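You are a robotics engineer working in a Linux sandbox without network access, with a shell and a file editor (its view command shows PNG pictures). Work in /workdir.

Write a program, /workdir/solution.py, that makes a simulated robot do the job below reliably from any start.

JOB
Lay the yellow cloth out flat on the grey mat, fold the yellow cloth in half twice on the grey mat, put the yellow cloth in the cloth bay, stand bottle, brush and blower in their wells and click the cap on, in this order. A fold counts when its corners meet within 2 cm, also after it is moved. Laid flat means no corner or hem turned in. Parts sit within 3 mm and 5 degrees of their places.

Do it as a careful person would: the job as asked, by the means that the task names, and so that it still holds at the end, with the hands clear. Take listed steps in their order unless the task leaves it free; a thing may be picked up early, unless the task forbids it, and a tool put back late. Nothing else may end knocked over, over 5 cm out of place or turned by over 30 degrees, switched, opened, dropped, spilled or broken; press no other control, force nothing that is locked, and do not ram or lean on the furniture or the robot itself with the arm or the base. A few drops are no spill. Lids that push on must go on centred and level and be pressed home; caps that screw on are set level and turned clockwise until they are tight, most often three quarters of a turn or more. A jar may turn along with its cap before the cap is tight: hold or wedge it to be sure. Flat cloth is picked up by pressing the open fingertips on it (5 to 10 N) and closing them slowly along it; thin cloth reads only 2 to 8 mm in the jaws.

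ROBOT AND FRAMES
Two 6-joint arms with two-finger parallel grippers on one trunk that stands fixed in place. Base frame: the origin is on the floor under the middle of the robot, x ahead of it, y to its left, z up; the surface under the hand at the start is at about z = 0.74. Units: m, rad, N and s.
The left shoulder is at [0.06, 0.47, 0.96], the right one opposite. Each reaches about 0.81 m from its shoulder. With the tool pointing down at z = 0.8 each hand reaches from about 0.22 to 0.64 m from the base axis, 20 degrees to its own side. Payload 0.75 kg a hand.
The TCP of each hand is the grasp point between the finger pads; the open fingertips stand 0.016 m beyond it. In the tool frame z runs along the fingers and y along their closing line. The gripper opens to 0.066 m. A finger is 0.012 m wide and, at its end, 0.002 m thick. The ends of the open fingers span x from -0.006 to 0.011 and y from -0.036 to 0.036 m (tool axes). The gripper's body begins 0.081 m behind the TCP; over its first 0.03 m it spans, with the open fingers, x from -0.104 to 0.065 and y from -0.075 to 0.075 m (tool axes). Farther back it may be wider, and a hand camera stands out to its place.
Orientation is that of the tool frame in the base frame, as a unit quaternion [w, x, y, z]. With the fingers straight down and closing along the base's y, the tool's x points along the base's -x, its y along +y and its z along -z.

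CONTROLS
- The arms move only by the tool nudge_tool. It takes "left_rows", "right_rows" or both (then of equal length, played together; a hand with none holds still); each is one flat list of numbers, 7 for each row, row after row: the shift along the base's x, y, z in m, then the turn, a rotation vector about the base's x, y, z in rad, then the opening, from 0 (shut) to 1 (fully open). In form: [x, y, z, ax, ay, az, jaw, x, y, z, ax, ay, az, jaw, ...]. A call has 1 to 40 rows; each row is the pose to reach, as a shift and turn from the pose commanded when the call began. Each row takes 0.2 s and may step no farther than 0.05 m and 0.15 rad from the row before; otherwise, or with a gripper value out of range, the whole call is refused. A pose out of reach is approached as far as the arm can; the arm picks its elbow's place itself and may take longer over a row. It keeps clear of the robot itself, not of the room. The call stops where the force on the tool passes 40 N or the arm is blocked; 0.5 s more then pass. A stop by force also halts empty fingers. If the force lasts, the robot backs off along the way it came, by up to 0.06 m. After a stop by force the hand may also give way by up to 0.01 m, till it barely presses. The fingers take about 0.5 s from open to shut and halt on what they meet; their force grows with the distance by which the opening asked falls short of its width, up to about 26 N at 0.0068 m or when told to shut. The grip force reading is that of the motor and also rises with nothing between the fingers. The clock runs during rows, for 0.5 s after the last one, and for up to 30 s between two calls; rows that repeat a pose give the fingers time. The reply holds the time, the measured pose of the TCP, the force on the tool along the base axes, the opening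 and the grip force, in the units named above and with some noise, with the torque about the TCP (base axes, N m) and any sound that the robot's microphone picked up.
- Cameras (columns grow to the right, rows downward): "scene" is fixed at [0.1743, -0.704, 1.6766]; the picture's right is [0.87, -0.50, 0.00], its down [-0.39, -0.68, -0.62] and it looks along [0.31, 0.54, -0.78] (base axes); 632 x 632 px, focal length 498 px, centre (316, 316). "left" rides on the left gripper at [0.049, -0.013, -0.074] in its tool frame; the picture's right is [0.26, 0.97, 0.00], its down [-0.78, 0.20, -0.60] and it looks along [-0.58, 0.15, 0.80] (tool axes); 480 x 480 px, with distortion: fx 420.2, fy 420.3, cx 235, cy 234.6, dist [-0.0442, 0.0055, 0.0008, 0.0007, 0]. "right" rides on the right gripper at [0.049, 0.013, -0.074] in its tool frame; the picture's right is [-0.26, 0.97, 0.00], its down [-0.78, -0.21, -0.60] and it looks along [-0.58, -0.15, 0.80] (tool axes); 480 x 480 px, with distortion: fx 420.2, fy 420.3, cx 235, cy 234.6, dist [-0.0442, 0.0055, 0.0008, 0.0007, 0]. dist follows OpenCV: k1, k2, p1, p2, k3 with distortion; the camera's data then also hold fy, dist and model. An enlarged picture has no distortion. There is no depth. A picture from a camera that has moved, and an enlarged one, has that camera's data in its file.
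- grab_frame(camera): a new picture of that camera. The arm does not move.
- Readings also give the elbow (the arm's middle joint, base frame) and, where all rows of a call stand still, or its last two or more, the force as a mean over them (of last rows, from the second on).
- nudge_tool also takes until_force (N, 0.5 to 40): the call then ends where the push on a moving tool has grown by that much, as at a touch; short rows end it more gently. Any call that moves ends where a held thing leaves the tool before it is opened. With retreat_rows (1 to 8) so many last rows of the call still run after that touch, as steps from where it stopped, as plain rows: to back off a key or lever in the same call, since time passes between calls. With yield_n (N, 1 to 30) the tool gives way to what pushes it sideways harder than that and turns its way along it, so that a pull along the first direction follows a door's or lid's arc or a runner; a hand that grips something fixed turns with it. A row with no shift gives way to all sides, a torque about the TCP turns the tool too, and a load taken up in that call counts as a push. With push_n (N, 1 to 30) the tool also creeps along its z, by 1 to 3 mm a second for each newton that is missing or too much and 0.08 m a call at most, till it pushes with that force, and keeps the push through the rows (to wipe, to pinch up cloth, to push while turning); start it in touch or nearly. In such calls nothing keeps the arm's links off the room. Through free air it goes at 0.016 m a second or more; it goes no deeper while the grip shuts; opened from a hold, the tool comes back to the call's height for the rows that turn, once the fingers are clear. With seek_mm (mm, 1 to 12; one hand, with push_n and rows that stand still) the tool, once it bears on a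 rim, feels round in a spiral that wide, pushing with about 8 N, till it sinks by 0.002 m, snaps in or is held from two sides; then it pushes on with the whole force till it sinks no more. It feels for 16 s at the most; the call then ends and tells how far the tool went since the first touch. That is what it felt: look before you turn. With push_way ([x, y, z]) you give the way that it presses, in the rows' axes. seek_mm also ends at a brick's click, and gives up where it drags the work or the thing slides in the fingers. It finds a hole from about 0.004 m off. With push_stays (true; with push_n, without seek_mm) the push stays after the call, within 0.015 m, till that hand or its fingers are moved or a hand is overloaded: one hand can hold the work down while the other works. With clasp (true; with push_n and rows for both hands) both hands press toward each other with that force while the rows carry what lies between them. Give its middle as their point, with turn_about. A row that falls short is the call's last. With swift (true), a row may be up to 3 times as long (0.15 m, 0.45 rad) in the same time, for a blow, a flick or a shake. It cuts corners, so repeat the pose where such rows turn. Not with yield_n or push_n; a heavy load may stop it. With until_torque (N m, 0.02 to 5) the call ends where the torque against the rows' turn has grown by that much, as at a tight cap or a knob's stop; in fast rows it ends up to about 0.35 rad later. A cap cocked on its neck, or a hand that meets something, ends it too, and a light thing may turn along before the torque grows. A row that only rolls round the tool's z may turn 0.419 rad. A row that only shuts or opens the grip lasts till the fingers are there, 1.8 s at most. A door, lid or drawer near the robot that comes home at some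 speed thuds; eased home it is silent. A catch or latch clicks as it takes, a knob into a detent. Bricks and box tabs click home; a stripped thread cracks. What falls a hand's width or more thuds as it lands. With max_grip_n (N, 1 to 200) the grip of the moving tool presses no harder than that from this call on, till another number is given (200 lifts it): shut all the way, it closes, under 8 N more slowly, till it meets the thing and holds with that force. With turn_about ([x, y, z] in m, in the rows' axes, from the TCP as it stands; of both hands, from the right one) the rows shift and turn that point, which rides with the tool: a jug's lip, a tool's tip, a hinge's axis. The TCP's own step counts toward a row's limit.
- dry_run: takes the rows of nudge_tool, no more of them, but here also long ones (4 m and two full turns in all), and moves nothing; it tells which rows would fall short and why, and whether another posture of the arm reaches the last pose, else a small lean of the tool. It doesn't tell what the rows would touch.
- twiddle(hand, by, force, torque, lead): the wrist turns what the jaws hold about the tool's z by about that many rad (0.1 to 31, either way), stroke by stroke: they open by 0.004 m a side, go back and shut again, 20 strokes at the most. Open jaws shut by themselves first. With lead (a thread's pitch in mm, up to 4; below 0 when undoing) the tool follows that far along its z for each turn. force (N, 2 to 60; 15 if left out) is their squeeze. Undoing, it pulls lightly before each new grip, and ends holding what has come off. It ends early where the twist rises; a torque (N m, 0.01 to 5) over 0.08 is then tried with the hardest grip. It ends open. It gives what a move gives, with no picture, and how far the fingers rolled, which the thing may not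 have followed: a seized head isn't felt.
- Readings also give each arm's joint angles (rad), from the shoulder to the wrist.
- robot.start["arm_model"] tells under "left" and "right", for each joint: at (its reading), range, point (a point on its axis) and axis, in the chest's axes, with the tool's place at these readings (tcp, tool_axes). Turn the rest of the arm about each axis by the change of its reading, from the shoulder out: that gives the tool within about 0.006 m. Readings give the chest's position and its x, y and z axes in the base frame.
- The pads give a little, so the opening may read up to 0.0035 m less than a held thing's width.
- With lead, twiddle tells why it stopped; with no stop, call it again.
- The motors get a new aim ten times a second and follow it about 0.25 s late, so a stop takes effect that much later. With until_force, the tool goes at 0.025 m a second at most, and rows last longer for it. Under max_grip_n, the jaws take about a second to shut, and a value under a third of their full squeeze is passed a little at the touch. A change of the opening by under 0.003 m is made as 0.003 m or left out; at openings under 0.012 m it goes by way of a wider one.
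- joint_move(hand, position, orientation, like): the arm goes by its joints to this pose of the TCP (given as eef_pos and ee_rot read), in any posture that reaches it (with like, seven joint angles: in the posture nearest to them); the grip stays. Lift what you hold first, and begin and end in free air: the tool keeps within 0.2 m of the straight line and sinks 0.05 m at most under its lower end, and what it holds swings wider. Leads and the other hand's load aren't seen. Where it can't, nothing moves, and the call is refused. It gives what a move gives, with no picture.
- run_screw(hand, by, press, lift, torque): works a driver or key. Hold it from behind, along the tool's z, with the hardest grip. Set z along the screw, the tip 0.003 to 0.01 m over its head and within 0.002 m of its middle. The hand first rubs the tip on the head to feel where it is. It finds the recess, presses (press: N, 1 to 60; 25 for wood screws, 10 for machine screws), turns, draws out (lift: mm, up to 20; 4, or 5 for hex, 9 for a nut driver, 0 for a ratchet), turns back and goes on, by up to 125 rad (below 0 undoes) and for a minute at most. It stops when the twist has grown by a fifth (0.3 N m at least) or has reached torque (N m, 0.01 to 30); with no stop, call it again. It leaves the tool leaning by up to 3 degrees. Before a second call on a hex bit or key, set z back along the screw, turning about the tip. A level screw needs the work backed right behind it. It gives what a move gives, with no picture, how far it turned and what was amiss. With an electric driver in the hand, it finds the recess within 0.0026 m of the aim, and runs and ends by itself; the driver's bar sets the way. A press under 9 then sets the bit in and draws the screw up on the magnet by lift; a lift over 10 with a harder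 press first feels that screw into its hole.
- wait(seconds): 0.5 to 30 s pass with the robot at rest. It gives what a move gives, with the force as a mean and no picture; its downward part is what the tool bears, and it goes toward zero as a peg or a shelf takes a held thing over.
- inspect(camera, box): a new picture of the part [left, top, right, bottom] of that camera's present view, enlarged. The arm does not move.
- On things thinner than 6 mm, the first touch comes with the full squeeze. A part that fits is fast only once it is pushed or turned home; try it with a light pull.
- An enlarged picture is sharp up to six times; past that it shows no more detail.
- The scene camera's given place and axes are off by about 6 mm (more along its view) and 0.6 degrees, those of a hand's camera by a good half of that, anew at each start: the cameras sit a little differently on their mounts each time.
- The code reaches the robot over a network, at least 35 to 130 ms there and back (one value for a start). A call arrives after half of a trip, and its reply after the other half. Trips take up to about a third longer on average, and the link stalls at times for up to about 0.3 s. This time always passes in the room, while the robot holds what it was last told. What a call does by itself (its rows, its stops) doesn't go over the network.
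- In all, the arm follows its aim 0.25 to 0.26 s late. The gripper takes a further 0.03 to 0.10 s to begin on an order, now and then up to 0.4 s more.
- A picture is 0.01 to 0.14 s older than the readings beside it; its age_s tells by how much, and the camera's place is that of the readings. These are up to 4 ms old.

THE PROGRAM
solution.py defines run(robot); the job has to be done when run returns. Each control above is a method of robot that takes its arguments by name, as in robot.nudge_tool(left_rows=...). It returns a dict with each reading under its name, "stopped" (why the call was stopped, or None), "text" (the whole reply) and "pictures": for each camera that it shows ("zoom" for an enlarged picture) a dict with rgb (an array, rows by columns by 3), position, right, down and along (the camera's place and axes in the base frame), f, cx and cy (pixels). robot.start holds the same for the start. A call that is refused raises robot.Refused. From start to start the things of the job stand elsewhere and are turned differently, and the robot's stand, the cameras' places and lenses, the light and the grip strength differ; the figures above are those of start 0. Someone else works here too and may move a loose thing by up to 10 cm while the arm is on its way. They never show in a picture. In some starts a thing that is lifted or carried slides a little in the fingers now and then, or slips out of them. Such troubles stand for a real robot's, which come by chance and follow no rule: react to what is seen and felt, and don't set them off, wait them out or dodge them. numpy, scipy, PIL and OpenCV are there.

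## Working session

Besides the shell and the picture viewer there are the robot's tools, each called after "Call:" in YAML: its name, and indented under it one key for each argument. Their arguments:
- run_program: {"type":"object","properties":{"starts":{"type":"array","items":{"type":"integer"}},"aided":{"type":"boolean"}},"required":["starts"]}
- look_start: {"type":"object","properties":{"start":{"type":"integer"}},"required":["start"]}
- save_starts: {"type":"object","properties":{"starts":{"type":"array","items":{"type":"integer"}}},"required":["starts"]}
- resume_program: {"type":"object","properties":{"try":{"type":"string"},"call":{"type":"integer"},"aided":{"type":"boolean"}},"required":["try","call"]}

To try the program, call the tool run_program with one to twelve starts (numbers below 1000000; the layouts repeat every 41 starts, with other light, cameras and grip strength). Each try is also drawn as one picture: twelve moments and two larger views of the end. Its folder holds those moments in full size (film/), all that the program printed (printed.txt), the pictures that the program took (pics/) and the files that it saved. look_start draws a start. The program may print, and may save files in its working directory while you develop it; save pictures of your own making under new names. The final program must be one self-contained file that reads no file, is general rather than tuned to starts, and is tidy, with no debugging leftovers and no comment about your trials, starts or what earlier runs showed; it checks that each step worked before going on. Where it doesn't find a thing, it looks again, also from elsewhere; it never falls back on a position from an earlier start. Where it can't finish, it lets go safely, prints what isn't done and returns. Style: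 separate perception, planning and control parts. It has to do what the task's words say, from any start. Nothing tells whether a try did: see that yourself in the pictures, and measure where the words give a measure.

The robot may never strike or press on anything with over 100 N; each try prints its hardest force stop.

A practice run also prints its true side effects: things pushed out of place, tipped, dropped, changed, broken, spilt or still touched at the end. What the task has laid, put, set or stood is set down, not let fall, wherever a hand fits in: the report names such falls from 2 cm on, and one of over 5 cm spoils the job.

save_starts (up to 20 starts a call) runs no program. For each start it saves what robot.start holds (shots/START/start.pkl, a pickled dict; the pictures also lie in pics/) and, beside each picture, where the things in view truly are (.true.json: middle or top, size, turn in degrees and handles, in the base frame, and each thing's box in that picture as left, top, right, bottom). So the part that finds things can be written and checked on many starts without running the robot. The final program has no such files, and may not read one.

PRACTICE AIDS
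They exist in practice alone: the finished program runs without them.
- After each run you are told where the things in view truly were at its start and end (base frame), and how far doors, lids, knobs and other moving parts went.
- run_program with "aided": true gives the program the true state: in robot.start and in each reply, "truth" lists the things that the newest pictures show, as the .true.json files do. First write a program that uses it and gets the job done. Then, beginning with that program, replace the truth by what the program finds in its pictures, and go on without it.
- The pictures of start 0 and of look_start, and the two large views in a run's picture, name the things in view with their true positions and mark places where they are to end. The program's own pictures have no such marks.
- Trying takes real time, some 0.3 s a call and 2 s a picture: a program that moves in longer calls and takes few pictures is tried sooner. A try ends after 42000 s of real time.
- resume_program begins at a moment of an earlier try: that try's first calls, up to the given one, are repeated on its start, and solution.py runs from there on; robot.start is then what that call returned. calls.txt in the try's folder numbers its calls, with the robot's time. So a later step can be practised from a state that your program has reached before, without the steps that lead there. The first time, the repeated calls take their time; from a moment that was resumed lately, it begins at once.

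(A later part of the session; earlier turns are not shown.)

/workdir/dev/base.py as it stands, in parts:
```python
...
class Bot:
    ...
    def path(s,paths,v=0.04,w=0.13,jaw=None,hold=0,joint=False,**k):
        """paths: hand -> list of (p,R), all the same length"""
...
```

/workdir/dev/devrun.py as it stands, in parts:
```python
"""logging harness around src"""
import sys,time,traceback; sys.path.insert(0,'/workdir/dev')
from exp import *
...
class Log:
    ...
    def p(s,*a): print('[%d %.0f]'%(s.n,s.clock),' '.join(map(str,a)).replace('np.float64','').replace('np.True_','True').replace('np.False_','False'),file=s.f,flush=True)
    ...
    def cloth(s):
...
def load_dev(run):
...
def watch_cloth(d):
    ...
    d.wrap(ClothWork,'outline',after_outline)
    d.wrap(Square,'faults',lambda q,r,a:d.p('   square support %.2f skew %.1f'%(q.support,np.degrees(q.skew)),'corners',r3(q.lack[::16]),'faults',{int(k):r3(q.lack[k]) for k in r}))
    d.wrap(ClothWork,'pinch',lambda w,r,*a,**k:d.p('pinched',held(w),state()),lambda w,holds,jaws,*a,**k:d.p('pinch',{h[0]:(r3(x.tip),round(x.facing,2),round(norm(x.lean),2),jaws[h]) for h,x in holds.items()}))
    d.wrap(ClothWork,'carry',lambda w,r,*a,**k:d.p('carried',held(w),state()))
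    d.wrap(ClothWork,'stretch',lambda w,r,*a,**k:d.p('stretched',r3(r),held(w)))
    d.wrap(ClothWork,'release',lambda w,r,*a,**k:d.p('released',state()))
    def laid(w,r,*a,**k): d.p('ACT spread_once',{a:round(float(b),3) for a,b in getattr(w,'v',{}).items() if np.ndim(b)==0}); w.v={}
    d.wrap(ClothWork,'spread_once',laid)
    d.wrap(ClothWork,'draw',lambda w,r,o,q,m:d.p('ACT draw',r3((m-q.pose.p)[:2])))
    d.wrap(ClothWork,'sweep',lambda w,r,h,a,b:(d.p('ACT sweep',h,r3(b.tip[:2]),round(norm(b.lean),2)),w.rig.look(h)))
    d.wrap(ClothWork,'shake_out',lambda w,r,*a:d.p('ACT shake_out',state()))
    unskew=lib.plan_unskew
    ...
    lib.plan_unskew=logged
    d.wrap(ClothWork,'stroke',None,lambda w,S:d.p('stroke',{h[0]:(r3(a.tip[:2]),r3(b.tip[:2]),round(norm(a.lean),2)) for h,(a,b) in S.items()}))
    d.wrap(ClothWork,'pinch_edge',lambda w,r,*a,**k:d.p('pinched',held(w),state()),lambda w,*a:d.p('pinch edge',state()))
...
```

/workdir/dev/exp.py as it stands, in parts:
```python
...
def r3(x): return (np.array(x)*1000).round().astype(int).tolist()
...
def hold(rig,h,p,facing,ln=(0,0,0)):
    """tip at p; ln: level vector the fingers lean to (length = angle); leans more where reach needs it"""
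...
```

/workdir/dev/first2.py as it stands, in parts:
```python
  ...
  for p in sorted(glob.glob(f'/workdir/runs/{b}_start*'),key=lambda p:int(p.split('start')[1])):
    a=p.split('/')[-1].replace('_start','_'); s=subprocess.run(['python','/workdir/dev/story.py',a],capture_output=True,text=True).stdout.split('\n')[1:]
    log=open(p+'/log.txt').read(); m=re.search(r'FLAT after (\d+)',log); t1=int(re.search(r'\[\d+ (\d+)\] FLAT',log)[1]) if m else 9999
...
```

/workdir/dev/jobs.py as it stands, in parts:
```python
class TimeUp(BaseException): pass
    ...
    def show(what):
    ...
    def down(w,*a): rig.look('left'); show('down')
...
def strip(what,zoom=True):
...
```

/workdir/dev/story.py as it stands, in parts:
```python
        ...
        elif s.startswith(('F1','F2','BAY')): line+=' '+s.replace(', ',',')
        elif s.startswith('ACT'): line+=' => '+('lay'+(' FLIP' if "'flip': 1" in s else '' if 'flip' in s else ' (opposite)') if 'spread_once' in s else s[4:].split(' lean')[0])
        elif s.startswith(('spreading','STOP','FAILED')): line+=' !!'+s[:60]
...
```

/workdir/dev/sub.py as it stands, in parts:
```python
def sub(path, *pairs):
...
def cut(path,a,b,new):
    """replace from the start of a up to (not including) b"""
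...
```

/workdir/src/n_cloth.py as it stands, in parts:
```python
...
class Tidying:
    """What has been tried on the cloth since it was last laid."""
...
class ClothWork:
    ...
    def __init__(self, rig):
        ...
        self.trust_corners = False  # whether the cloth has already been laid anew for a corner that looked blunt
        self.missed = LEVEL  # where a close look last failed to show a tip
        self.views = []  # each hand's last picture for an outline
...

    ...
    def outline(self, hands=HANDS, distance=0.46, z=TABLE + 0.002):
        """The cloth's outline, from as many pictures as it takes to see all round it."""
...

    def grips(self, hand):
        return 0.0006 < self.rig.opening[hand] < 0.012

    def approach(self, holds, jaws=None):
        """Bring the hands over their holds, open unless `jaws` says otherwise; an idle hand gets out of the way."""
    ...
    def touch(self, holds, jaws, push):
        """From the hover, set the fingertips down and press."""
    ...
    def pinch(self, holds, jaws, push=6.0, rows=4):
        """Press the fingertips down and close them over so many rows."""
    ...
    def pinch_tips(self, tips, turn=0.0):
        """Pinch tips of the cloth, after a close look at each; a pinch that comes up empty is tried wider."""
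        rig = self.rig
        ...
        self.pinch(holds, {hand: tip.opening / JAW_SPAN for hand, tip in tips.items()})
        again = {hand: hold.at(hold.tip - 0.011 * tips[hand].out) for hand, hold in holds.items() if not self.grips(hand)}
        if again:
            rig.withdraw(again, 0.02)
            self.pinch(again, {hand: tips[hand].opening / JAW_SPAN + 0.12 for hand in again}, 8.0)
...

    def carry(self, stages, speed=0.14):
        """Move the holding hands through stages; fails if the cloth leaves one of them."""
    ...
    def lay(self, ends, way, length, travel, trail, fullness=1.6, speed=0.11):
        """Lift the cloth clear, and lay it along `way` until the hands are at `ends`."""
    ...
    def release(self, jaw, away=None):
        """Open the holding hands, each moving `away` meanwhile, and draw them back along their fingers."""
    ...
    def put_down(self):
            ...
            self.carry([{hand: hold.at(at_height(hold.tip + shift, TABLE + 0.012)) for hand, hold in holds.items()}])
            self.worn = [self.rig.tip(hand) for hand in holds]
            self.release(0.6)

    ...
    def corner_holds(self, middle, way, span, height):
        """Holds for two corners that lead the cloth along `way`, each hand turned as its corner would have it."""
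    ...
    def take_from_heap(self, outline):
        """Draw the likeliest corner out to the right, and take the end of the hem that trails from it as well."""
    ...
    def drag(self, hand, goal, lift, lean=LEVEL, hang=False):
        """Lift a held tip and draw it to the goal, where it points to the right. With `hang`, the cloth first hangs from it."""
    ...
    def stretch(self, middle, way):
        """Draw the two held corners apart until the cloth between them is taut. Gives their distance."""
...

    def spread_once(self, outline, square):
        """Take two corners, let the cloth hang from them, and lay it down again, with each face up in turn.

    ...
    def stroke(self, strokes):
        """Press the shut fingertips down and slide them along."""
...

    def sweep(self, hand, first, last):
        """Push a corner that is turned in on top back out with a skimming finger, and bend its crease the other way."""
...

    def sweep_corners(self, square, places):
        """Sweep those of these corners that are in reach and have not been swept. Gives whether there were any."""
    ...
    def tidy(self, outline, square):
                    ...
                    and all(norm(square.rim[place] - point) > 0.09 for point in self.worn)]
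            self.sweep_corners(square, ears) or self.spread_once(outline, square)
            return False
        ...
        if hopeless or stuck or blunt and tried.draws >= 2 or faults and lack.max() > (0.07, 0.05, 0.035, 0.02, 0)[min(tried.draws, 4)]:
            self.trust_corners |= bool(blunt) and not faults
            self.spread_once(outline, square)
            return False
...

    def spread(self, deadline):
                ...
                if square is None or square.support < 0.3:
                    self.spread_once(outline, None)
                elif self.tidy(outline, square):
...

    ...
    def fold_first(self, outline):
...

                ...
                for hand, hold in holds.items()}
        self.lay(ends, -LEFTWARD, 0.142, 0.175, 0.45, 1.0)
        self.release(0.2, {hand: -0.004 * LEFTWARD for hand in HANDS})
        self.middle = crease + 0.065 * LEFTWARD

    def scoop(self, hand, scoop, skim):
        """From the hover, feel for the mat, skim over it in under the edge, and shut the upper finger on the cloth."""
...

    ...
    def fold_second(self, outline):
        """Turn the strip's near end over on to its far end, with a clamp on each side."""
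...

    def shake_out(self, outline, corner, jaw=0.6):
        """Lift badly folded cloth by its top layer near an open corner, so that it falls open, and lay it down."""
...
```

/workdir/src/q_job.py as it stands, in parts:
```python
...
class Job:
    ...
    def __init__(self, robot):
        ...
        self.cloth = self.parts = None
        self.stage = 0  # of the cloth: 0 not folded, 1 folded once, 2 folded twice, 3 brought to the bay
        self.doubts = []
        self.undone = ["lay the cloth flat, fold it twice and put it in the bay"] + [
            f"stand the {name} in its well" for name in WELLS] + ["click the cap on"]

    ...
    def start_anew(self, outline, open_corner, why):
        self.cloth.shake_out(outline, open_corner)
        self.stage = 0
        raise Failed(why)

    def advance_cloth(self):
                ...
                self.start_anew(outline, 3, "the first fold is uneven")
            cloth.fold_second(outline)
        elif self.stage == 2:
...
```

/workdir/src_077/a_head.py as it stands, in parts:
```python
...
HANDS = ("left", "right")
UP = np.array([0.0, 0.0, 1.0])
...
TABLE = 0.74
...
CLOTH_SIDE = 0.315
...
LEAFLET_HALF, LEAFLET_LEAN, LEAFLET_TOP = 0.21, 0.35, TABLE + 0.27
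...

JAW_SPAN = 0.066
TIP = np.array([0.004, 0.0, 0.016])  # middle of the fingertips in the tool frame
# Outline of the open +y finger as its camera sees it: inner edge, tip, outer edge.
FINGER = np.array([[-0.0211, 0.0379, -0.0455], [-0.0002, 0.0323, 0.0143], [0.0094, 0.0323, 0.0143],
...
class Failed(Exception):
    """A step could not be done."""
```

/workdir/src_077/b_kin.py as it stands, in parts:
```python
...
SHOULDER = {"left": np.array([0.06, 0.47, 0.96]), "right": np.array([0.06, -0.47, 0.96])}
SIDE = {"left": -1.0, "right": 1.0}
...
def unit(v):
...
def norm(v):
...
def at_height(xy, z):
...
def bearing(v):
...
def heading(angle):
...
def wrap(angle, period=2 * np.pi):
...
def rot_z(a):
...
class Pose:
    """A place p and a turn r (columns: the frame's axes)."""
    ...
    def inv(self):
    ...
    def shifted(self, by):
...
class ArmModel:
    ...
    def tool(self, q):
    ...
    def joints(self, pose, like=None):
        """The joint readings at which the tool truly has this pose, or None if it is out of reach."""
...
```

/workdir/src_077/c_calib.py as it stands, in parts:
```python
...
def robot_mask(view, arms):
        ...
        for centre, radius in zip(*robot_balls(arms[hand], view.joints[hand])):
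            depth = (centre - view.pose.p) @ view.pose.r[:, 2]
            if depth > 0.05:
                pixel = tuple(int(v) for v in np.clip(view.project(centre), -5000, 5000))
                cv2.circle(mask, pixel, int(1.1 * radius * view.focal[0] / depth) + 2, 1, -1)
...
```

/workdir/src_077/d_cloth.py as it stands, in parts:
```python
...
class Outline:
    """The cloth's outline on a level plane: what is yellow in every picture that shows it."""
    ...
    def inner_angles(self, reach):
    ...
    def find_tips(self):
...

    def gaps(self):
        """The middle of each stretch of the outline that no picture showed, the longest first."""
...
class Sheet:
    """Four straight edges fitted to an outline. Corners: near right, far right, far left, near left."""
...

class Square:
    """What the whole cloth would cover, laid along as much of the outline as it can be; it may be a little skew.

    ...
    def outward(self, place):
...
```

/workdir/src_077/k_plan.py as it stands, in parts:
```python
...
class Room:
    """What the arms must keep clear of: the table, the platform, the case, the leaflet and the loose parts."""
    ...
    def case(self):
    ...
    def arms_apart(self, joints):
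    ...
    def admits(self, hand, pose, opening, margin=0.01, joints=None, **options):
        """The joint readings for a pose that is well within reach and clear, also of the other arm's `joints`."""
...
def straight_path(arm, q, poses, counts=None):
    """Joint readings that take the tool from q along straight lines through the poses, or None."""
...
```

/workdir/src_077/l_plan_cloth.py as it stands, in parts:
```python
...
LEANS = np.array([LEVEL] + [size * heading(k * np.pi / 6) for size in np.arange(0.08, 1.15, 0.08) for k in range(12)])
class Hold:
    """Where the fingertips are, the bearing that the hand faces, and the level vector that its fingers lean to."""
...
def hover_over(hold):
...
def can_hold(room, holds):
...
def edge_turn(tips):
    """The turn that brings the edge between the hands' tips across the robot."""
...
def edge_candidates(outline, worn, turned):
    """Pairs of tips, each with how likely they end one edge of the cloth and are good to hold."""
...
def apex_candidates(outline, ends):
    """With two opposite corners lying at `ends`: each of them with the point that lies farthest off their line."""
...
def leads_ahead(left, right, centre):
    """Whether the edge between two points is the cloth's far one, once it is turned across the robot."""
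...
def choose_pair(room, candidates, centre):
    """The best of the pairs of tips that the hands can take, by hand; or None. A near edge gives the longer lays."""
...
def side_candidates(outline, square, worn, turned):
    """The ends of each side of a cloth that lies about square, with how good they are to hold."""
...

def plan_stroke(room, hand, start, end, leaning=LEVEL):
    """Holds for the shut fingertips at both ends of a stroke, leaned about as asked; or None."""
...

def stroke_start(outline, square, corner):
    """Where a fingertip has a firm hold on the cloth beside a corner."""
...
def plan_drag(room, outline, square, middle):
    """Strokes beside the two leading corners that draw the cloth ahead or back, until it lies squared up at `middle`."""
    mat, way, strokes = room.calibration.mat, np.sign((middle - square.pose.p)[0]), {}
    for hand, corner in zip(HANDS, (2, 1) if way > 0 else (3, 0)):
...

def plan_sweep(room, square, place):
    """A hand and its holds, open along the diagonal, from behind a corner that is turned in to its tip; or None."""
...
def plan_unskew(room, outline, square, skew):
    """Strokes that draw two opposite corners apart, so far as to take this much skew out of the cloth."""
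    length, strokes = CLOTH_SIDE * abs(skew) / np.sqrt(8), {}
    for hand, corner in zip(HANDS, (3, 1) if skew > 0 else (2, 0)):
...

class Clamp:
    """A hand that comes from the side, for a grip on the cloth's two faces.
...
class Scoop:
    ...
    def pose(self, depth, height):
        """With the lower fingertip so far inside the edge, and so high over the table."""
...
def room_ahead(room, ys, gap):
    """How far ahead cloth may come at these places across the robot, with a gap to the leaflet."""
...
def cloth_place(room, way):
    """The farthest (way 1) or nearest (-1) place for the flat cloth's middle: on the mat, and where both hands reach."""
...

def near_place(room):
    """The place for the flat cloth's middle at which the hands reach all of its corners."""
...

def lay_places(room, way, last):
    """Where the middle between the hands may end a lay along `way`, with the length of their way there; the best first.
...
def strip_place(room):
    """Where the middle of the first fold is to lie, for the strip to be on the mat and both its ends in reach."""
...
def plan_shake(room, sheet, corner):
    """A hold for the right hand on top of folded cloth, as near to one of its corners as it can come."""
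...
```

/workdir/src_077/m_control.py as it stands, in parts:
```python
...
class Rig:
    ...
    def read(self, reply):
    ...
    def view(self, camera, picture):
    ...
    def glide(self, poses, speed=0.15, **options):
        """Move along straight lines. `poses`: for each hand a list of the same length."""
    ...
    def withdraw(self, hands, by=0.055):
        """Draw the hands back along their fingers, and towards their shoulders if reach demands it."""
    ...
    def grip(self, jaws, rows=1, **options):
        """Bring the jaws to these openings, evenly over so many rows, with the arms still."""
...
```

```bash
cd /workdir; cp -r src src_078; grep -n "plan_stroke\|near_place\|drawn_near\|def rot_z\|def wrap" src/*.py dev/jobs.py dev/devrun.py; cat > /tmp/e1.py <<'EOF'
import sys; sys.path.insert(0,'/workdir/dev')
from sub import *
sub('src/c_calib.py',("""            depth = (centre - view.pose.p) @ view.pose.r[:, 2]
            if depth > 0.05:
""","""            x, y, depth = view.pose.inv()(centre)
            if depth > max(0.05, np.hypot(x, y) - 1.5 * radius):
"""))
cut('src/l_plan_cloth.py','def plan_stroke(','def stroke_start(','''def plan_stroke(room, hand, points, leaning=LEVEL, turn=0.0):
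    """Holds for the shut fingertips at the points of a stroke, leaned about as asked and turning on the way; or None."""
    home = bearing(points[0] - SHOULDER[hand])
    facings = home + wrap(bearing(points[-1] - points[0]) + np.pi / 2 - home, np.pi) + turn * np.linspace(-0.5, 0.5, len(points))
    for lean in leaning + LEANS[norm(LEANS + leaning) < 0.9]:
        holds = [Hold(point, facing, lean) for point, facing in zip(points, facings)]
        if all(room.admits(hand, pose, 0.0, 0.005) is not None for hold in holds[::-1] for pose in (hold.pose, hover_over(hold))):
            return holds
    return None


def plan_strokes(room, choices, turn=0.0):
    """For each hand, the stroke through the first of its lists of points that it reaches."""
    strokes = {hand: next(filter(None, (plan_stroke(room, hand, points, LEVEL, turn) for points in lists)), None)
               for hand, lists in choices.items()}
    if None in strokes.values():
        raise Failed("the cloth is out of reach")
    return strokes


def plan_pin(room, hand, points, leaning):
    """A hold for the shut fingertips to keep the cloth down with, at the first of the points in reach; or None."""
    strokes = (plan_stroke(room, hand, [point, point + 1e-4 * LEFTWARD], leaning) for point in points)
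    return next((stroke[0] for stroke in strokes if stroke), None)


''')
cut('src/l_plan_cloth.py','    mat, way, strokes = room.calibration.mat, np.sign((middle','def plan_sweep(','''    mat, way, choices = room.calibration.mat, np.sign((middle - square.pose.p)[0]), {}
    for hand, corner in zip(HANDS, (2, 1) if way > 0 else (3, 0)):
        start = stroke_start(outline, square, corner)
        end = middle + mat.r @ ([way * CLOTH_SIDE / 2, -SIDE[hand] * (CLOTH_SIDE / 2 + 0.001), 0] + square.pose.r.T @ (start - square.corners[corner]))
        choices[hand] = [np.array([start, end]) - way * inset * AHEAD for inset in np.arange(0, 0.06, 0.006)]
    return plan_strokes(room, choices)


def plan_swing(room, outline, edge):
    """Strokes that turn the cloth, by a quarter turn at most, so that the side at the point `edge` faces the robot.

    Gives also the motion of the cloth, which ends where both hands reach it."""
    turn = np.clip(wrap(np.pi - bearing(edge - outline.centre)), -np.pi / 2, np.pi / 2)
    shift = np.array([min(0.46, room_ahead(room, (-0.2, 0.2), 0.22)), -0.02, TABLE]) - at_height(outline.centre, TABLE)
    centre = Pose(at_height(outline.centre, TABLE), np.eye(3))
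    motions = [Pose(centre.p + t * shift, rot_z(t * turn)) @ centre.inv() for t in np.linspace(0, 1, 6)]
    choices = {}
    for hand in HANDS:
        outmost = outline.points[(outline.points @ heading(-SIDE[hand] * np.pi / 2 - turn / 2)).argmax()]
        starts = [outmost + inset * unit(centre.p - outmost) for inset in np.arange(0.035, 0.11, 0.015)]
        choices[hand] = [[motion(start) for motion in motions] for start in starts]
    return plan_strokes(room, choices, turn), motions[-1]


''')
cut('src/l_plan_cloth.py','    length, strokes = CLOTH_SIDE * abs(skew)','class Clamp:','''    length, choices = CLOTH_SIDE * abs(skew) / np.sqrt(8), {}
    for hand, corner in zip(HANDS, (3, 1) if skew > 0 else (2, 0)):
        start, out = stroke_start(outline, square, corner), square.outward(16 * corner)
        choices[hand] = [np.array([start, start + length * out]) - inset * AHEAD for inset in np.arange(0, 0.08, 0.008)]
    return plan_strokes(room, choices)


def plan_strip_drag(room, strip):
    """Strokes at both ends of the strip that draw it to its place; None if it lies near enough to that."""
    lies = Pose(strip.centre, np.column_stack([strip.ahead, strip.across, UP]))
    place = Pose(strip_place(room) + 0.0625 * LEFTWARD, np.eye(3))
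    if max(norm(lies(end) - place(end)) for end in np.outer([-0.15, 0.15], AHEAD)) < 0.03:
        return None
    side = np.sign((place.p - lies.p)[1])
    return plan_strokes(room, {hand: [[frame([SIDE[hand] * 0.125, side * out, 0]) for frame in (lies, place)] for out in (0.05, 0.025, 0.0)]
                               for hand in HANDS})


''')
cut('src/l_plan_cloth.py','def near_place(room):','def lay_places(','')
EOF
python /tmp/e1.py; grep -n "class Pose" -A32 src/b_kin.py
```

```text
src/b_kin.py:35:def wrap(angle, period=2 * np.pi):
src/b_kin.py:51:def rot_z(a):
src/l_plan_cloth.py:223:def plan_stroke(room, hand, start, end, leaning=LEVEL):
src/l_plan_cloth.py:236:    strokes = (plan_stroke(room, hand, point, point + 1e-4 * LEFTWARD, leaning) for point in points)
src/l_plan_cloth.py:251:        options = (plan_stroke(room, hand, start - inset * AHEAD, end - inset * AHEAD) for inset in way * np.arange(0, 0.06, 0.006))
src/l_plan_cloth.py:276:        options = (plan_stroke(room, hand, start - inset * AHEAD, start + length * out - inset * AHEAD) for inset in np.arange(0, 0.08, 0.008))
src/l_plan_cloth.py:410:def near_place(room):
src/n_cloth.py:8:        self.draws, self.unskews, self.swept, self.drawn_near = 0, 0, set(), False
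src/n_cloth.py:263:            if square.support > 0.5 and not self.tried.drawn_near and norm(square.pose.p - near_place(self.room)) > 0.02:
src/n_cloth.py:266:                    self.tried.drawn_near = True
src/n_cloth.py:267:                    return self.draw(outline, square, near_place(self.room))
src/n_cloth.py:365:        hopeless = tried.drawn_near or square.support < 0.42 or max(lack[8], lack[40]) > 0.025
dev/devrun.py:10:            def wrapf(f):
dev/devrun.py:34:    def wrap(s,cls,name,after=None,before=None):
64:class Pose:
65-    """A place p and a turn r (columns: the frame's axes)."""
66-
67-    def __init__(self, p, r):
68-        self.p, self.r = np.asarray(p, float), np.asarray(r, float)
69-
70-    def __matmul__(self, other):
71-        return Pose(self.p + self.r @ other.p, self.r @ other.r)
72-
73-    def __call__(self, points):
74-        return np.asarray(points) @ self.r.T + self.p
75-
76-    def inv(self):
77-        return Pose(-self.p @ self.r, self.r.T)
78-
79-    def shifted(self, by):
80-        return Pose(self.p + by, self.r)
81-
82-    def towards(self, other, t):
83-        return Pose(self.p + t * (other.p - self.p), rot_exp(t * rot_log(other.r @ self.r.T)) @ self.r)
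84-
85-    def gap(self, other):
86-        """Distance and angle to another pose."""
87-        cosine = (np.trace(other.r @ self.r.T) - 1) / 2
88-        return norm(other.p - self.p), np.arccos(np.clip(cosine, -1, 1))
89-
90-
91-def camera_mount(hand):
92-    side = SIDE[hand]
93-    axes = np.array([[-0.256 * side, 0.9667, 0.0], [-0.7756, -0.2055 * side, -0.5968],
94-                     [-0.577, -0.1527 * side, 0.8024]]).T
95-    return Pose([0.0487, 0.0129 * side, -0.0737], Rotation.from_matrix(axes).as_matrix())
96-
```

```bash
cd /workdir; cat > /tmp/e2.py <<'EOF'
import sys; sys.path.insert(0,'/workdir/dev')
from sub import *
N='src/n_cloth.py'
sub(N,("self.draws, self.unskews, self.swept, self.drawn_near = 0, 0, set(), False","self.draws, self.unskews, self.swings, self.swept = 0, 0, 0, set()"),
("hopeless = tried.drawn_near or","hopeless = tried.swings or"),
("        self.missed = LEVEL  #","        self.shakes = 0  # how often it has been shaken out\n        self.missed = LEVEL  #"),
("""    def grips(self, hand):
        return 0.0006 < self.rig.opening[hand] < 0.012
""","""    def grips(self, hand, least=0.0006):
        return least < self.rig.opening[hand] < 0.012
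"""),
("""for hand, hold in holds.items() if not self.grips(hand)}
        if again:
""","""for hand, hold in holds.items() if not self.grips(hand, FIRM_PINCH)}
        if again:
            rig.grip({hand: 0.3 for hand in again}, 2)
"""),
("a pinch that comes up empty is tried wider","a weak pinch is tried again, deeper and wider"),
("            self.worn = [self.rig.tip(hand) for hand in holds]\n","            self.worn, self.opposite = [self.rig.tip(hand) for hand in holds], False\n"),
("self.sweep_corners(square, ears) or self.spread_once(outline, square)","self.sweep_corners(square, ears) or self.lay_anew(outline, square)"),
("""not faults
            self.spread_once(outline, square)""","""not faults
            self.lay_anew(outline, square)"""),
("self.spread_once(outline, None)","self.lay_anew(outline, None)"),
("""        self.lay(ends, -LEFTWARD, 0.142, 0.175, 0.45, 1.0)
""","""        near = ends["left"]  # at the end of its reach this hand cannot lean back, so it comes down early and draws the rest
        self.lay({**ends, "left": near.at(near.tip + [0.004, 0.05, 0.013])}, -LEFTWARD, 0.142, 0.175, 0.45, 1.0)
        self.carry([{"left": near.at(near.tip + more, 0.45 * LEFTWARD)} for more in ([0.001, 0.02, 0.012], [0, 0, 0.001])], 0.06)
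"""))
cut(N,'    def spread_once(self, outline, square):','    def sweep(self, hand','''    def lay_anew(self, outline, square):
        """Lay the cloth by a pair of good corners. First it is turned if they are out of reach, or opened if it lies doubled."""
        if square is not None:
            pairs = side_candidates(outline, square, self.worn, self.turned)
        elif self.opposite:
            pairs = apex_candidates(outline, self.worn)
        elif self.worn and lies_doubled(outline):
            return self.shake_out(outline, (3 - self.shakes) % 4)
        else:
            pairs = edge_candidates(outline, self.worn, self.turned) if self.worn else []
        best, a, b = max(pairs, key=lambda pair: pair[0], default=(0, None, None))
        may_swing = pairs and outline.area > 0.4 * CLOTH_SIDE ** 2 and self.tried.swings < 2
        tips = choose_pair(self.room, [pair for pair in pairs if pair[0] > 0.35 * best or not may_swing], outline.centre)
        if tips is None and may_swing:
            return self.swing(outline, (a.point + b.point) / 2)
        return self.spread_once(outline, tips, square is not None)

    def spread_once(self, outline, tips, lies_open):
        """Take two corners, let the cloth hang from them, and lay it down again, with each face up in turn.

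        What is turned under comes on top when the cloth is turned over, and there it unrolls as it trails.
        Held by opposite corners, it is laid so that the other two show."""
        if tips is None:
            self.turned = self.opposite = False
            outline = self.take_from_heap(outline)
        else:
            self.pinch_tips(tips, edge_turn(tips))
        out = AHEAD if leads_ahead(self.rig.tip("left"), self.rig.tip("right"), outline.centre) else -AHEAD
        span, self.tried = 0.305 - sum(0.014 if tip.square else 0.022 for tip in (tips or {}).values()), Tidying()
        if not lies_open or tips is None or self.span() < span - 0.02:
            span = self.stretch(np.array([cloth_place(self.room, -1)[0], -0.02, 0]), out) - 0.008
        self.opposite = span > 0.297
        self.turned = not (self.turned or self.opposite)
        way = -AHEAD if self.opposite else -out if self.turned else out
        for end, travel in lay_places(self.room, way, not (self.turned or self.opposite)):
            ends = self.corner_holds(end, out, span - 0.006, 0.016 if self.turned else 0.006)
            if can_hold(self.room, ends):
                break
        self.lay(ends, way, 0.275 if self.turned else 0.285, travel, 0.3 * (way[0] < 0), 1.25, 0.15)
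        self.worn = [end.tip + 0.01 * unit(way - SIDE[hand] * LEFTWARD) for hand, end in ends.items()]
        self.release(0.5)
        self.middle = at_height(end - 0.14 * way, TABLE)

    def stroke(self, strokes, speed=0.05):
        """Press the shut fingertips down and slide them along."""
        rig, shut = self.rig, {hand: 0.0 for hand in strokes}
        firsts, lasts = ({hand: holds[k] for hand, holds in strokes.items()} for k in (0, -1))
        self.approach(firsts, shut)
        self.touch(firsts, shut, 5.0)
        for ahead in (1, -1, -1):
            rig.glide({hand: [hold.at(at_height(hold.tip, rig.tip(hand)[2])).pose for hold in holds[ahead:]]
                       for hand, holds in strokes.items()}, speed, push_n=5.0, push_way=[0, 0, -1])
            if all(norm((rig.tip(hand) - last.tip)[:2]) < 0.002 for hand, last in lasts.items()):
                break
        rig.glide({hand: [rig.tool(hand).shifted(0.015 * UP), hover_over(last)] for hand, last in lasts.items()}, 0.1)

    def swing(self, outline, edge):
        """Turn the cloth on the mat, for the side at the point `edge` to come within reach."""
        self.tried.swings += 1
        strokes, motion = plan_swing(self.room, outline, edge)
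        self.stroke(strokes, 0.07)
        self.worn, self.middle = [motion(point) for point in self.worn], motion(outline.centre)

''')
cut(N,'    def shake_out(','','''    def shake_out(self, outline, corner):
        """Lift badly folded cloth by its top layer near an open corner, so that it falls open, and lay it down."""
        rig, self.shakes = self.rig, self.shakes + 1
        hold = plan_shake(self.room, Sheet(outline), corner)
        self.approach({"right": hold})
        for jaw, push in ((0.6, 6.0), (0.75, 8.0), (0.5, 10.0)):
            if self.held:
                rig.grip({"right": 0.3}, 2)
                rig.withdraw(["right"], 0.02)
            self.pinch({"right": hold}, {"right": jaw}, push)
            if self.grips("right", FIRM_PINCH):
                break
        if not self.grips("right"):
            raise Failed("a pinch came up empty")
        place = cloth_place(self.room, -1)
        self.drag("right", at_height(place - 0.06 * LEFTWARD, TABLE + 0.012), 0.0, hang=True)
        self.worn, self.opposite, self.turned, self.tried = [rig.tip("right")], False, False, Tidying()
        self.release(0.6)
        self.middle = place + 0.05 * LEFTWARD
''')
sub(N,('''    def scoop(self, hand, scoop, skim):''','''    def place_strip(self, outline):
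        """The strip's outline, after drawing it back to where both hands reach its ends if it has left that place."""
        strokes = plan_strip_drag(self.room, Sheet(outline))
        if strokes is None:
            return outline
        self.stroke(strokes)
        self.middle = strip_place(self.room) + 0.065 * LEFTWARD
        return self.outline(distance=0.38)

    def scoop(self, hand, scoop, skim):'''))
sub('src/a_head.py',("JAW_SPAN = 0.066\n","JAW_SPAN = 0.066\nFIRM_PINCH = 0.0013  # the least opening at which a pinch holds the cloth safely\n"))
sub('src/d_cloth.py',('''class Square:
''','''def lies_doubled(outline):
    """Whether the outline is the neat one of folded cloth, which would stay folded between two hands."""
    sheet = Sheet(outline)
    return 0.2 < outline.area / CLOTH_SIDE ** 2 < 0.58 and sheet.ragged < 0.02 and sheet.sides.min() > 0.11


class Square:
'''))
sub('src/q_job.py',('''        self.cloth.shake_out(outline, open_corner)
        self.stage = 0
''','''        self.stage = 0
        self.cloth.shake_out(outline, open_corner)
'''),("cloth.fold_second(outline)","cloth.fold_second(cloth.place_strip(outline))"))
sub('dev/devrun.py',("for h,(a,b) in S.items()}))","for h,(a,*_,b) in S.items()}))"),("lambda w,S:d.p('stroke'","lambda w,S,*k:d.p('stroke'"),
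("    d.wrap(ClothWork,'draw',","    d.wrap(ClothWork,'swing',lambda w,r,o,e:d.p('ACT swing %.0f'%np.degrees(wrap(np.pi-bearing(e-o.centre)))))\n    d.wrap(ClothWork,'draw',"),
("{a:round(float(b),3) for a,b in getattr(w,'v',{}).items() if np.ndim(b)==0}); w.v={}","'OPP' if w.opposite else 'turned' if w.turned else '')"))
sub('dev/story.py',("""('lay'+(' FLIP' if "'flip': 1" in s else '' if 'flip' in s else ' (opposite)') if 'spread_once' in s""","""('lay'+s[15:].strip('{} ').join(' ' if s[15:].strip('{} ') else '') + s[15:].strip('{} ') if 'spread_once' in s"""))
EOF
python /tmp/e2.py; cat dev/lib.py | head -20; cat > dev/t_swing.py <<'EOF'
import sys,re; sys.path.insert(0,'/workdir/dev')
from devrun import *
import glob
tot=0
for r in sorted(glob.glob('/workdir/runs/07[38]_start*')):
    run=r.split('/')[-1]
    try: D=load_dev(run)
    except Exception: continue
    room=Room(D['cal']); room.leaflet,room.leaflet_half=Pose(*D['leaflet']),LEAFLET_HALF+.02
    log=open(r+'/log.txt').read(); out=[]
    for k,e in enumerate([e for e in D['events'] if e['kind']=='outline' and e['stage']=='spread']):
        o=Outline.__new__(Outline); o.points,o.known,o.centre,o.area=e['points'],e['known'],e['centre'],e['area']
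        if not o.known.all(): continue
        o.angles=[o.inner_angles(x) for x in (.012,.03,.07)]; o.tips=o.find_tips(); A=o.area/CLOTH_SIDE**2
        if k and lies_doubled(o): out.append('DOUBLED%d/%.2f'%(e['n'],A))
        if .4<A<.9:
            res=''
            for b in (np.pi/2,-np.pi/2):
                t=time.time()
                try:
                    S,m=plan_swing(room,o,o.centre+.1*heading(b)); ins=[norm(o.points-S[h][0].tip).min() for h in HANDS]
                    gap=min(room.arms_apart({h:room.calibration.arm[h].joints(S[h][i].pose) for h in HANDS}) for i in range(6))
                    ok=all(straight_path(room.calibration.arm[h],room.calibration.arm[h].joints(S[h][0].pose),[x.pose for x in S[h][1:]]) is not None for h in HANDS)
                    res+=' %d/%d g%d%s'%(*r3(np.array(ins)),gap*1000,'' if ok else ' NOPATH')
                except Failed: res+=' X'
                res+='(%.1f)'%(time.time()-t) if time.time()-t>.5 else ''
            out.append('A%.2f:'%A+res)
    print(run[-3:],' | '.join(out[:7]))
EOF
cd dev; python t_swing.py
```

```text
import os,glob,pickle,sys,json
os.environ.setdefault('OMP_NUM_THREADS','1'); os.environ.setdefault('OPENBLAS_NUM_THREADS','1')
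for _f in sorted(glob.glob('/workdir/src/*.py')): exec(compile(open(_f).read(),_f,'exec'))
np.set_printoptions(precision=4,suppress=True,linewidth=170)
from montage import montage
def rd_joints(r):
    return {h:np.array(r[h+'_joint angles'])[[0,1,3,4,5,6]]*[SIDE[h],1,1,SIDE[h],1,SIDE[h]] for h in HANDS}
def mkview(cam,pic,r): return View(cam,pic,rd_joints(r),{h:r[h+'_opening'] for h in HANDS})
def shot(i):
    s=pickle.load(open(f'/workdir/shots/{i}/start.pkl','rb')); T={}
    for c in ['scene','left','right']:
        for x in json.load(open(f'/workdir/shots/{i}/pics/000_{c}.true.json'))['things']: T[x['name']]=x
    return {c:mkview(c,s['pictures'][c],s) for c in s['pictures']},T
SHOTS=list(range(46))+[82,83,1000,2001]
def load_log(run):
    L=pickle.load(open(f'/workdir/runs/{run}/log.pkl','rb'))
    for e in L:
        v=View.__new__(View); v.__dict__.update(e['view']); v.pose=Pose(*v.pose); v.read=Pose(*v.read); e['v']=v
    return L
def load_cal(seed):
208 A0.88: 33/26 g145(1.0) 23/2 g163
212 DOUBLED54/0.49 | A0.49: 19/28 g60 47/18 g102 | A0.70: X(2.1) 22/15 g133 | A0.75: 5/25 g111 31/13 g109 | A0.87: 19/16 g121 7/25 g120
214 A0.85: 65/25 g93(1.2) 23/59 g63(1.4) | A0.85: 60/25 g109(1.4) 23/59 g63(1.5)
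215 A0.40: 34/10 g8 X(1.9)
217 A0.82: 15/34 g132(0.7) 23/14 g181 | A0.85: X(2.7) 20/21 g145 | A0.49: 9/17 g94 40/1 g67 | A0.49: 9/16 g93 41/2 g66 | A0.41: 7/27 g-28 25/11 g50 | A0.53: 9/28 g55 55/32 g-30
219 
222 A0.72: X(2.5) 22/7 g131 | A0.83: X(1.8) 12/25 g141 | A0.87: X(1.4) 30/23 g98 | A0.71: 22/15 g127 27/24 g91
226 A0.43: 35/9 g37 X(0.9) | A0.79: X(1.7) 23/6 g146 | A0.78: X(1.7) 23/10 g146 | A0.77: X(1.6) 15/22 g106 | A0.43: 8/15 g114 16/19 g3 | A0.43: 21/0 g51 18/28 g102 | A0.70: 32/23 g41 34/19 g98
229 A0.43: 21/8 g32 24/11 g-1 | DOUBLED274/0.48 | A0.48: X(0.8) 18/18 g68 | A0.49: X(1.2) 13/15 g95 | DOUBLED319/0.47 | A0.47: 27/15 g32 15/18 g31 | A0.55: X(1.7) 25/27 g124(0.8)
231 A0.86: X(1.4) 25/9 g137
239 A0.41: 30/36 g-5 23/11 g16 | A0.69: 41/33 g152(0.9) 23/13 g70 | A0.45: X X | DOUBLED175/0.35 | A0.45: 26/41 g43 X | A0.78: X(1.8) 28/22 g92 | A0.81: 19/21 g152 29/20 g95
242 A0.62: X(2.2) 17/24 g75 | A0.70: X(2.0) 16/28 g84 | A0.77: X(2.4) 22/18 g133
```

```bash
cd /workdir/dev; cat > t_swing2.py <<'EOF'
import sys,re; sys.path.insert(0,'/workdir/dev')
from devrun import *
for run in ['078_start212','078_start222','078_start226','078_start242','078_start231']:
    D=load_dev(run); room=Room(D['cal']); room.leaflet,room.leaflet_half=Pose(*D['leaflet']),LEAFLET_HALF+.02
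    for k,e in enumerate([e for e in D['events'] if e['kind']=='outline' and e['stage']=='spread']):
        A=e['area']/CLOTH_SIDE**2
        if not .6<A<.9: continue
        c=e['centre']; turn=np.pi/2; res=[]
        for hand in HANDS:
            p=e['points'][(e['points']@heading(-SIDE[hand]*np.pi/2-turn/2)).argmax()]; s=p+.05*unit(c-p)
            sh=np.array([min(0.46, room_ahead(room, (-0.2, 0.2), 0.22)), -0.02, c[2]])-c
            pts=[c+t*sh+rot_z(t*turn)@(s-c) for t in np.linspace(0,1,6)]
            res.append((hand,r3(s[:2]),r3(pts[-1][:2]),''.join('y' if plan_stroke(room,hand,[q,q+1e-4*LEFTWARD]) else 'n' for q in pts),bool(plan_stroke(room,hand,pts,LEVEL,turn))))
        print(run[-3:],'%.2f'%A,r3(c[:2]),r3(room.case.p[:2]),*res)
EOF
python t_swing2.py
```

```text
212 0.70 [519, -40] [474, -367] ('left', [614, 57], [363, 75], 'yyyyyy', False) ('right', [407, -106], [526, -132], 'yyyyyy', True)
212 0.75 [480, -34] [474, -367] ('left', [562, 87], [339, 62], 'yyyyyy', True) ('right', [385, -128], [554, -114], 'yyyyyy', True)
212 0.87 [426, -29] [474, -367] ('left', [539, 87], [343, 92], 'yyyyyy', True) ('right', [317, -132], [563, -129], 'yyyyyy', True)
222 0.72 [482, -105] [475, -521] ('left', [578, -23], [316, 75], 'nyyyyy', False) ('right', [391, -200], [493, -111], 'yyyyyy', True)
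222 0.83 [420, -161] [475, -521] ('left', [505, -62], [298, 65], 'yyyyyy', False) ('right', [306, -261], [497, -134], 'yyyyyy', True)
222 0.87 [481, -121] [475, -521] ('left', [581, -16], [293, 81], 'nyyyyy', False) ('right', [371, -230], [507, -129], 'yyyyyy', True)
222 0.87 [479, -116] [475, -521] ('left', [580, -11], [294, 82], 'nyyyyy', False) ('right', [369, -224], [506, -129], 'yyyyyy', True)
222 0.71 [421, -138] [475, -521] ('left', [478, -12], [271, 37], 'yyyyyy', True) ('right', [323, -245], [504, -118], 'yyyyyy', True)
226 0.79 [492, -70] [472, -472] ('left', [589, 42], [293, 77], 'yyyyyy', False) ('right', [396, -164], [499, -116], 'yyyyyy', True)
226 0.78 [491, -70] [472, -472] ('left', [588, 41], [294, 77], 'yyyyyy', False) ('right', [396, -164], [499, -116], 'yyyyyy', True)
226 0.77 [438, -100] [472, -472] ('left', [548, -5], [311, 91], 'yyyyyy', False) ('right', [320, -194], [499, -138], 'yyyyyy', True)
226 0.70 [372, -51] [472, -472] ('left', [452, 27], [326, 60], 'yyyyyy', True) ('right', [296, -145], [498, -96], 'yyyyyy', True)
226 0.90 [479, -56] [472, -472] ('left', [584, 33], [316, 86], 'yyyyyy', False) ('right', [367, -148], [497, -132], 'yyyyyy', True)
242 0.62 [507, -123] [425, -522] ('left', [631, -30], [352, 104], 'nyyyyy', False) ('right', [415, -197], [519, -112], 'yyyyyy', True)
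242 0.70 [505, -102] [425, -522] ('left', [581, 18], [325, 56], 'yyyyyy', False) ('right', [418, -183], [526, -106], 'yyyyyy', True)
242 0.77 [484, -119] [425, -522] ('left', [597, -7], [333, 93], 'nyyyyy', False) ('right', [419, -222], [548, -85], 'yyyyyy', True)
231 0.86 [485, -138] [420, -521] ('left', [575, -15], [267, 70], 'nyyyyy', False) ('right', [399, -259], [510, -107], 'yyyyyy', True)
```

```bash
cd /workdir; cat > /tmp/e3.py <<'EOF'
import sys; sys.path.insert(0,'/workdir/dev')
from sub import *
P='src/l_plan_cloth.py'
cut(P,'def plan_stroke(','def plan_strokes(','''def plan_stroke(room, hand, points, lean=LEVEL, turn=0.0):
    """Holds for the shut fingertips at the points of a stroke, leaned about as asked and turning on the way; or None."""
    home, holds = bearing(points[0] - SHOULDER[hand]), []
    facings = home + wrap(bearing(points[-1] - points[0]) + np.pi / 2 - home, np.pi) + turn * np.linspace(-0.5, 0.5, len(points))
    order = 1 if norm(points[0] - SHOULDER[hand]) > norm(points[-1] - SHOULDER[hand]) else -1  # the far end first
    for point, facing in list(zip(points, facings))[::order]:
        options = (Hold(point, facing, other) for other in lean + LEANS[norm(LEANS + lean) < 0.9])
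        holds.append(next((hold for hold in options if all(room.admits(hand, pose, 0.0, 0.005) is not None
                                                           for pose in (hold.pose, hover_over(hold)))), None))
        if holds[-1] is None:
            return None
        lean = holds[-1].lean
    return holds[::order]


''')
sub(P,('''    if None in strokes.values():
        raise Failed("the cloth is out of reach")
    return strokes
''','''    if None in strokes.values() or any(room.arms_apart({hand: room.calibration.arm[hand].joints(hold.pose)
                                                        for hand, hold in zip(strokes, holds)}) < ARM_GAP for holds in zip(*strokes.values())):
        raise Failed("the cloth is out of reach")
    return strokes
'''),
('''        outmost = outline.points[(outline.points @ heading(-SIDE[hand] * np.pi / 2 - turn / 2)).argmax()]
        starts = [outmost + inset * unit(centre.p - outmost) for inset in np.arange(0.035, 0.11, 0.015)]
        choices[hand] = [[motion(start) for motion in motions] for start in starts]
''','''        along = inner @ heading(-SIDE[hand] * np.pi / 2 - turn / 2)
        outmost = inner[along.argmax()]
        choices[hand] = [[motion(outmost + share * (centre.p - outmost)) for motion in motions] for share in np.arange(0, 0.5, 0.08)]
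'''),
("    choices = {}\n    for hand in HANDS:\n        along","    inner, choices = outline.inner(0.02), {}\n    for hand in HANDS:\n        along"),
("""        along = inner @ heading(-SIDE[hand] * np.pi / 2 - turn / 2)
        outmost = inner[along.argmax()]
""","""        outmost = inner[(inner @ heading(-SIDE[hand] * np.pi / 2 - turn / 2)).argmax()]
"""))
sub('src/d_cloth.py',('''    def gaps(self):''','''    def inner(self, margin):
        """The points of the cloth that lie at least this far inside its outline."""
        return at_height(self.CORNER + self.CELL * np.argwhere(ndimage.distance_transform_edt(self.mask) * self.CELL > margin), TABLE)

    def gaps(self):'''))
sub('dev/t_swing.py',("        o.angles=","        o.mask=cv2.fillPoly(np.zeros(o.SHAPE,np.uint8),[np.round((o.points[:,:2]-o.CORNER)/o.CELL).astype(np.int32)[:,::-1].copy()],1)\n        o.angles="))
EOF
python /tmp/e3.py; cd dev; python t_swing.py
```

```text
208 A0.88: 19/20 g141 19/19 g178
212 DOUBLED54/0.49 | A0.49: 19/19 g82 19/19 g89 | A0.70: 19/19 g87 19/18 g142 | A0.75: 20/20 g129 20/19 g136 | A0.87: 20/19 g132 19/20 g153
214 A0.85: 20/19 g106 18/19 g116 | A0.85: 20/19 g109 20/19 g111
215 A0.40: X X
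217 A0.82: 19/18 g98 20/19 g179 | A0.85: X 18/18 g150 | A0.49: 19/28 g41 39/19 g52 | A0.49: 19/28 g51 36/19 g55 | A0.41: 19/20 g41 22/19 g60 | A0.53: 19/18 g78 19/19 g34
219 
222 A0.72: X 20/19 g151 | A0.83: 20/19 g157 19/20 g135 | A0.87: X 19/19 g113 | A0.71: 20/19 g100 19/20 g113
226 A0.43: 19/19 g39 X | A0.79: 19/20 g102 20/19 g126 | A0.78: 20/20 g102 20/19 g123 | A0.77: 20/20 g142 20/18 g113 | A0.43: 19/19 g86 19/19 g77 | A0.43: 19/20 g85 19/19 g114 | A0.70: 19/20 g65 19/19 g127
229 A0.43: X X | DOUBLED274/0.48 | A0.48: X 19/19 g94 | A0.49: 29/19 g128 20/19 g113 | DOUBLED319/0.47 | A0.47: 19/20 g38 20/19 g65 | A0.55: X 19/18 g103
231 A0.86: X 20/18 g144
239 A0.41: X 18/19 g33 | A0.69: 20/19 g117 19/19 g103 | A0.45: 20/20 g88 X | DOUBLED175/0.35 | A0.45: 20/20 g39 19/19 g81 | A0.78: 19/19 g124 20/20 g107 | A0.81: 19/19 g151 20/19 g121
242 A0.62: X 19/20 g97 | A0.70: 19/20 g95 19/20 g86 | A0.77: X 19/19 g168
```

```bash
cd /workdir/dev; cat > t_swing2.py <<'EOF'
import sys,re; sys.path.insert(0,'/workdir/dev')
from devrun import *
plain=lib.plan_strokes
def ps(room,choices,turn=0):
    S={}
    for h,L in choices.items():
        R=[plan_stroke(room,h,p,LEVEL,turn) for p in L]; S[h]=next(filter(None,R),None)
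        print('  ',h,''.join('y' if r else 'n' for r in R),r3(L[0][0][:2]),r3(L[0][-1][:2]),S[h] and [(round(norm(x.lean),1)) for x in S[h]],end='')
    print(None not in S.values() and [r3(room.arms_apart({h:room.calibration.arm[h].joints(S[h][i].pose) for h in HANDS})) for i in range(6)])
lib.plan_strokes=ps
for run in ['078_start217','078_start222','078_start242','078_start231']:
    D=load_dev(run); room=Room(D['cal']); room.leaflet,room.leaflet_half=Pose(*D['leaflet']),LEAFLET_HALF+.02
    for k,e in enumerate([e for e in D['events'] if e['kind']=='outline' and e['stage']=='spread']):
        A=e['area']/CLOTH_SIDE**2
        if not .6<A<.9: continue
        o=Outline.__new__(Outline); o.points,o.known,o.centre,o.area=e['points'],e['known'],e['centre'],e['area']
        o.mask=cv2.fillPoly(np.zeros(o.SHAPE,np.uint8),[np.round((o.points[:,:2]-o.CORNER)/o.CELL).astype(np.int32)[:,::-1].copy()],1)
        print(run[-3:],'%.2f'%A,end=''); plan_swing(room,o,o.centre+.1*LEFTWARD)
EOF
python t_swing2.py
```

```text
217 0.82   left yyyyyyy [604, 52] [333, 92] [np.float64(0.6), np.float64(0.6), np.float64(0.7), np.float64(0.7), np.float64(0.7), np.float64(0.6)]   right yyyyyyy [372, -168] [553, -140] [np.float64(0.1), np.float64(0.1), np.float64(0.1), np.float64(0.1), np.float64(0.1), np.float64(0.1)][98, 107, 126, 149, 170, 177]
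217 0.85   left nnnnnnn [560, -26] [349, 115] None   right yyyyyyy [306, -214] [537, -139] [np.float64(0.0), np.float64(0.0), np.float64(0.0), np.float64(0.0), np.float64(0.0), np.float64(0.0)]False
222 0.72   left nnnnnnn [594, -10] [303, 92] None   right yyyyyyy [370, -220] [513, -132] [np.float64(0.0), np.float64(0.0), np.float64(0.0), np.float64(0.0), np.float64(0.0), np.float64(0.0)]False
222 0.83   left yyyyyyn [522, -44] [281, 82] [np.float64(0.7), np.float64(0.7), np.float64(0.6), np.float64(0.6), np.float64(0.5), np.float64(0.4)]   right yyyyyyy [292, -280] [517, -148] [np.float64(0.0), np.float64(0.0), np.float64(0.0), np.float64(0.0), np.float64(0.0), np.float64(0.0)][157, 176, 188, 197, 188, 168]
222 0.87   left nnnnnnn [600, 8] [269, 99] None   right yyyyyyy [356, -248] [525, -145] [np.float64(0.0), np.float64(0.0), np.float64(0.0), np.float64(0.0), np.float64(0.0), np.float64(0.0)]False
222 0.87   left nnnnnnn [602, 10] [272, 103] None   right yyyyyyy [354, -240] [522, -145] [np.float64(0.0), np.float64(0.0), np.float64(0.0), np.float64(0.0), np.float64(0.0), np.float64(0.0)]False
222 0.71   left yyyyyyy [486, 8] [252, 45] [np.float64(0.3), np.float64(0.3), np.float64(0.3), np.float64(0.3), np.float64(0.3), np.float64(0.2)]   right yyyyyyy [316, -252] [512, -125] [np.float64(0.0), np.float64(0.0), np.float64(0.0), np.float64(0.0), np.float64(0.0), np.float64(0.0)][115, 124, 132, 136, 137, 100]
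242 0.62   left nnnnnnn [636, -24] [346, 109] None   right yyyyyyy [390, -212] [534, -137] [np.float64(0.0), np.float64(0.0), np.float64(0.0), np.float64(0.0), np.float64(0.0), np.float64(0.0)]False
242 0.70   left yyyyyyn [592, 36] [307, 67] [np.float64(0.6), np.float64(0.6), np.float64(0.7), np.float64(0.7), np.float64(0.7), np.float64(0.5)]   right yyyyyyy [394, -200] [543, -131] [np.float64(0.1), np.float64(0.1), np.float64(0.1), np.float64(0.1), np.float64(0.1), np.float64(0.1)][96, 104, 125, 145, 164, 143]
242 0.77   left nnnnnnn [602, -4] [330, 98] None   right yyyyyyy [402, -246] [572, -102] [np.float64(0.3), np.float64(0.3), np.float64(0.3), np.float64(0.3), np.float64(0.3), np.float64(0.3)]False
231 0.86   left nnnnnnn [588, 4] [247, 83] None   right yyyyyyy [386, -280] [531, -119] [np.float64(0.1), np.float64(0.1), np.float64(0.1), np.float64(0.1), np.float64(0.1), np.float64(0.1)]False
```

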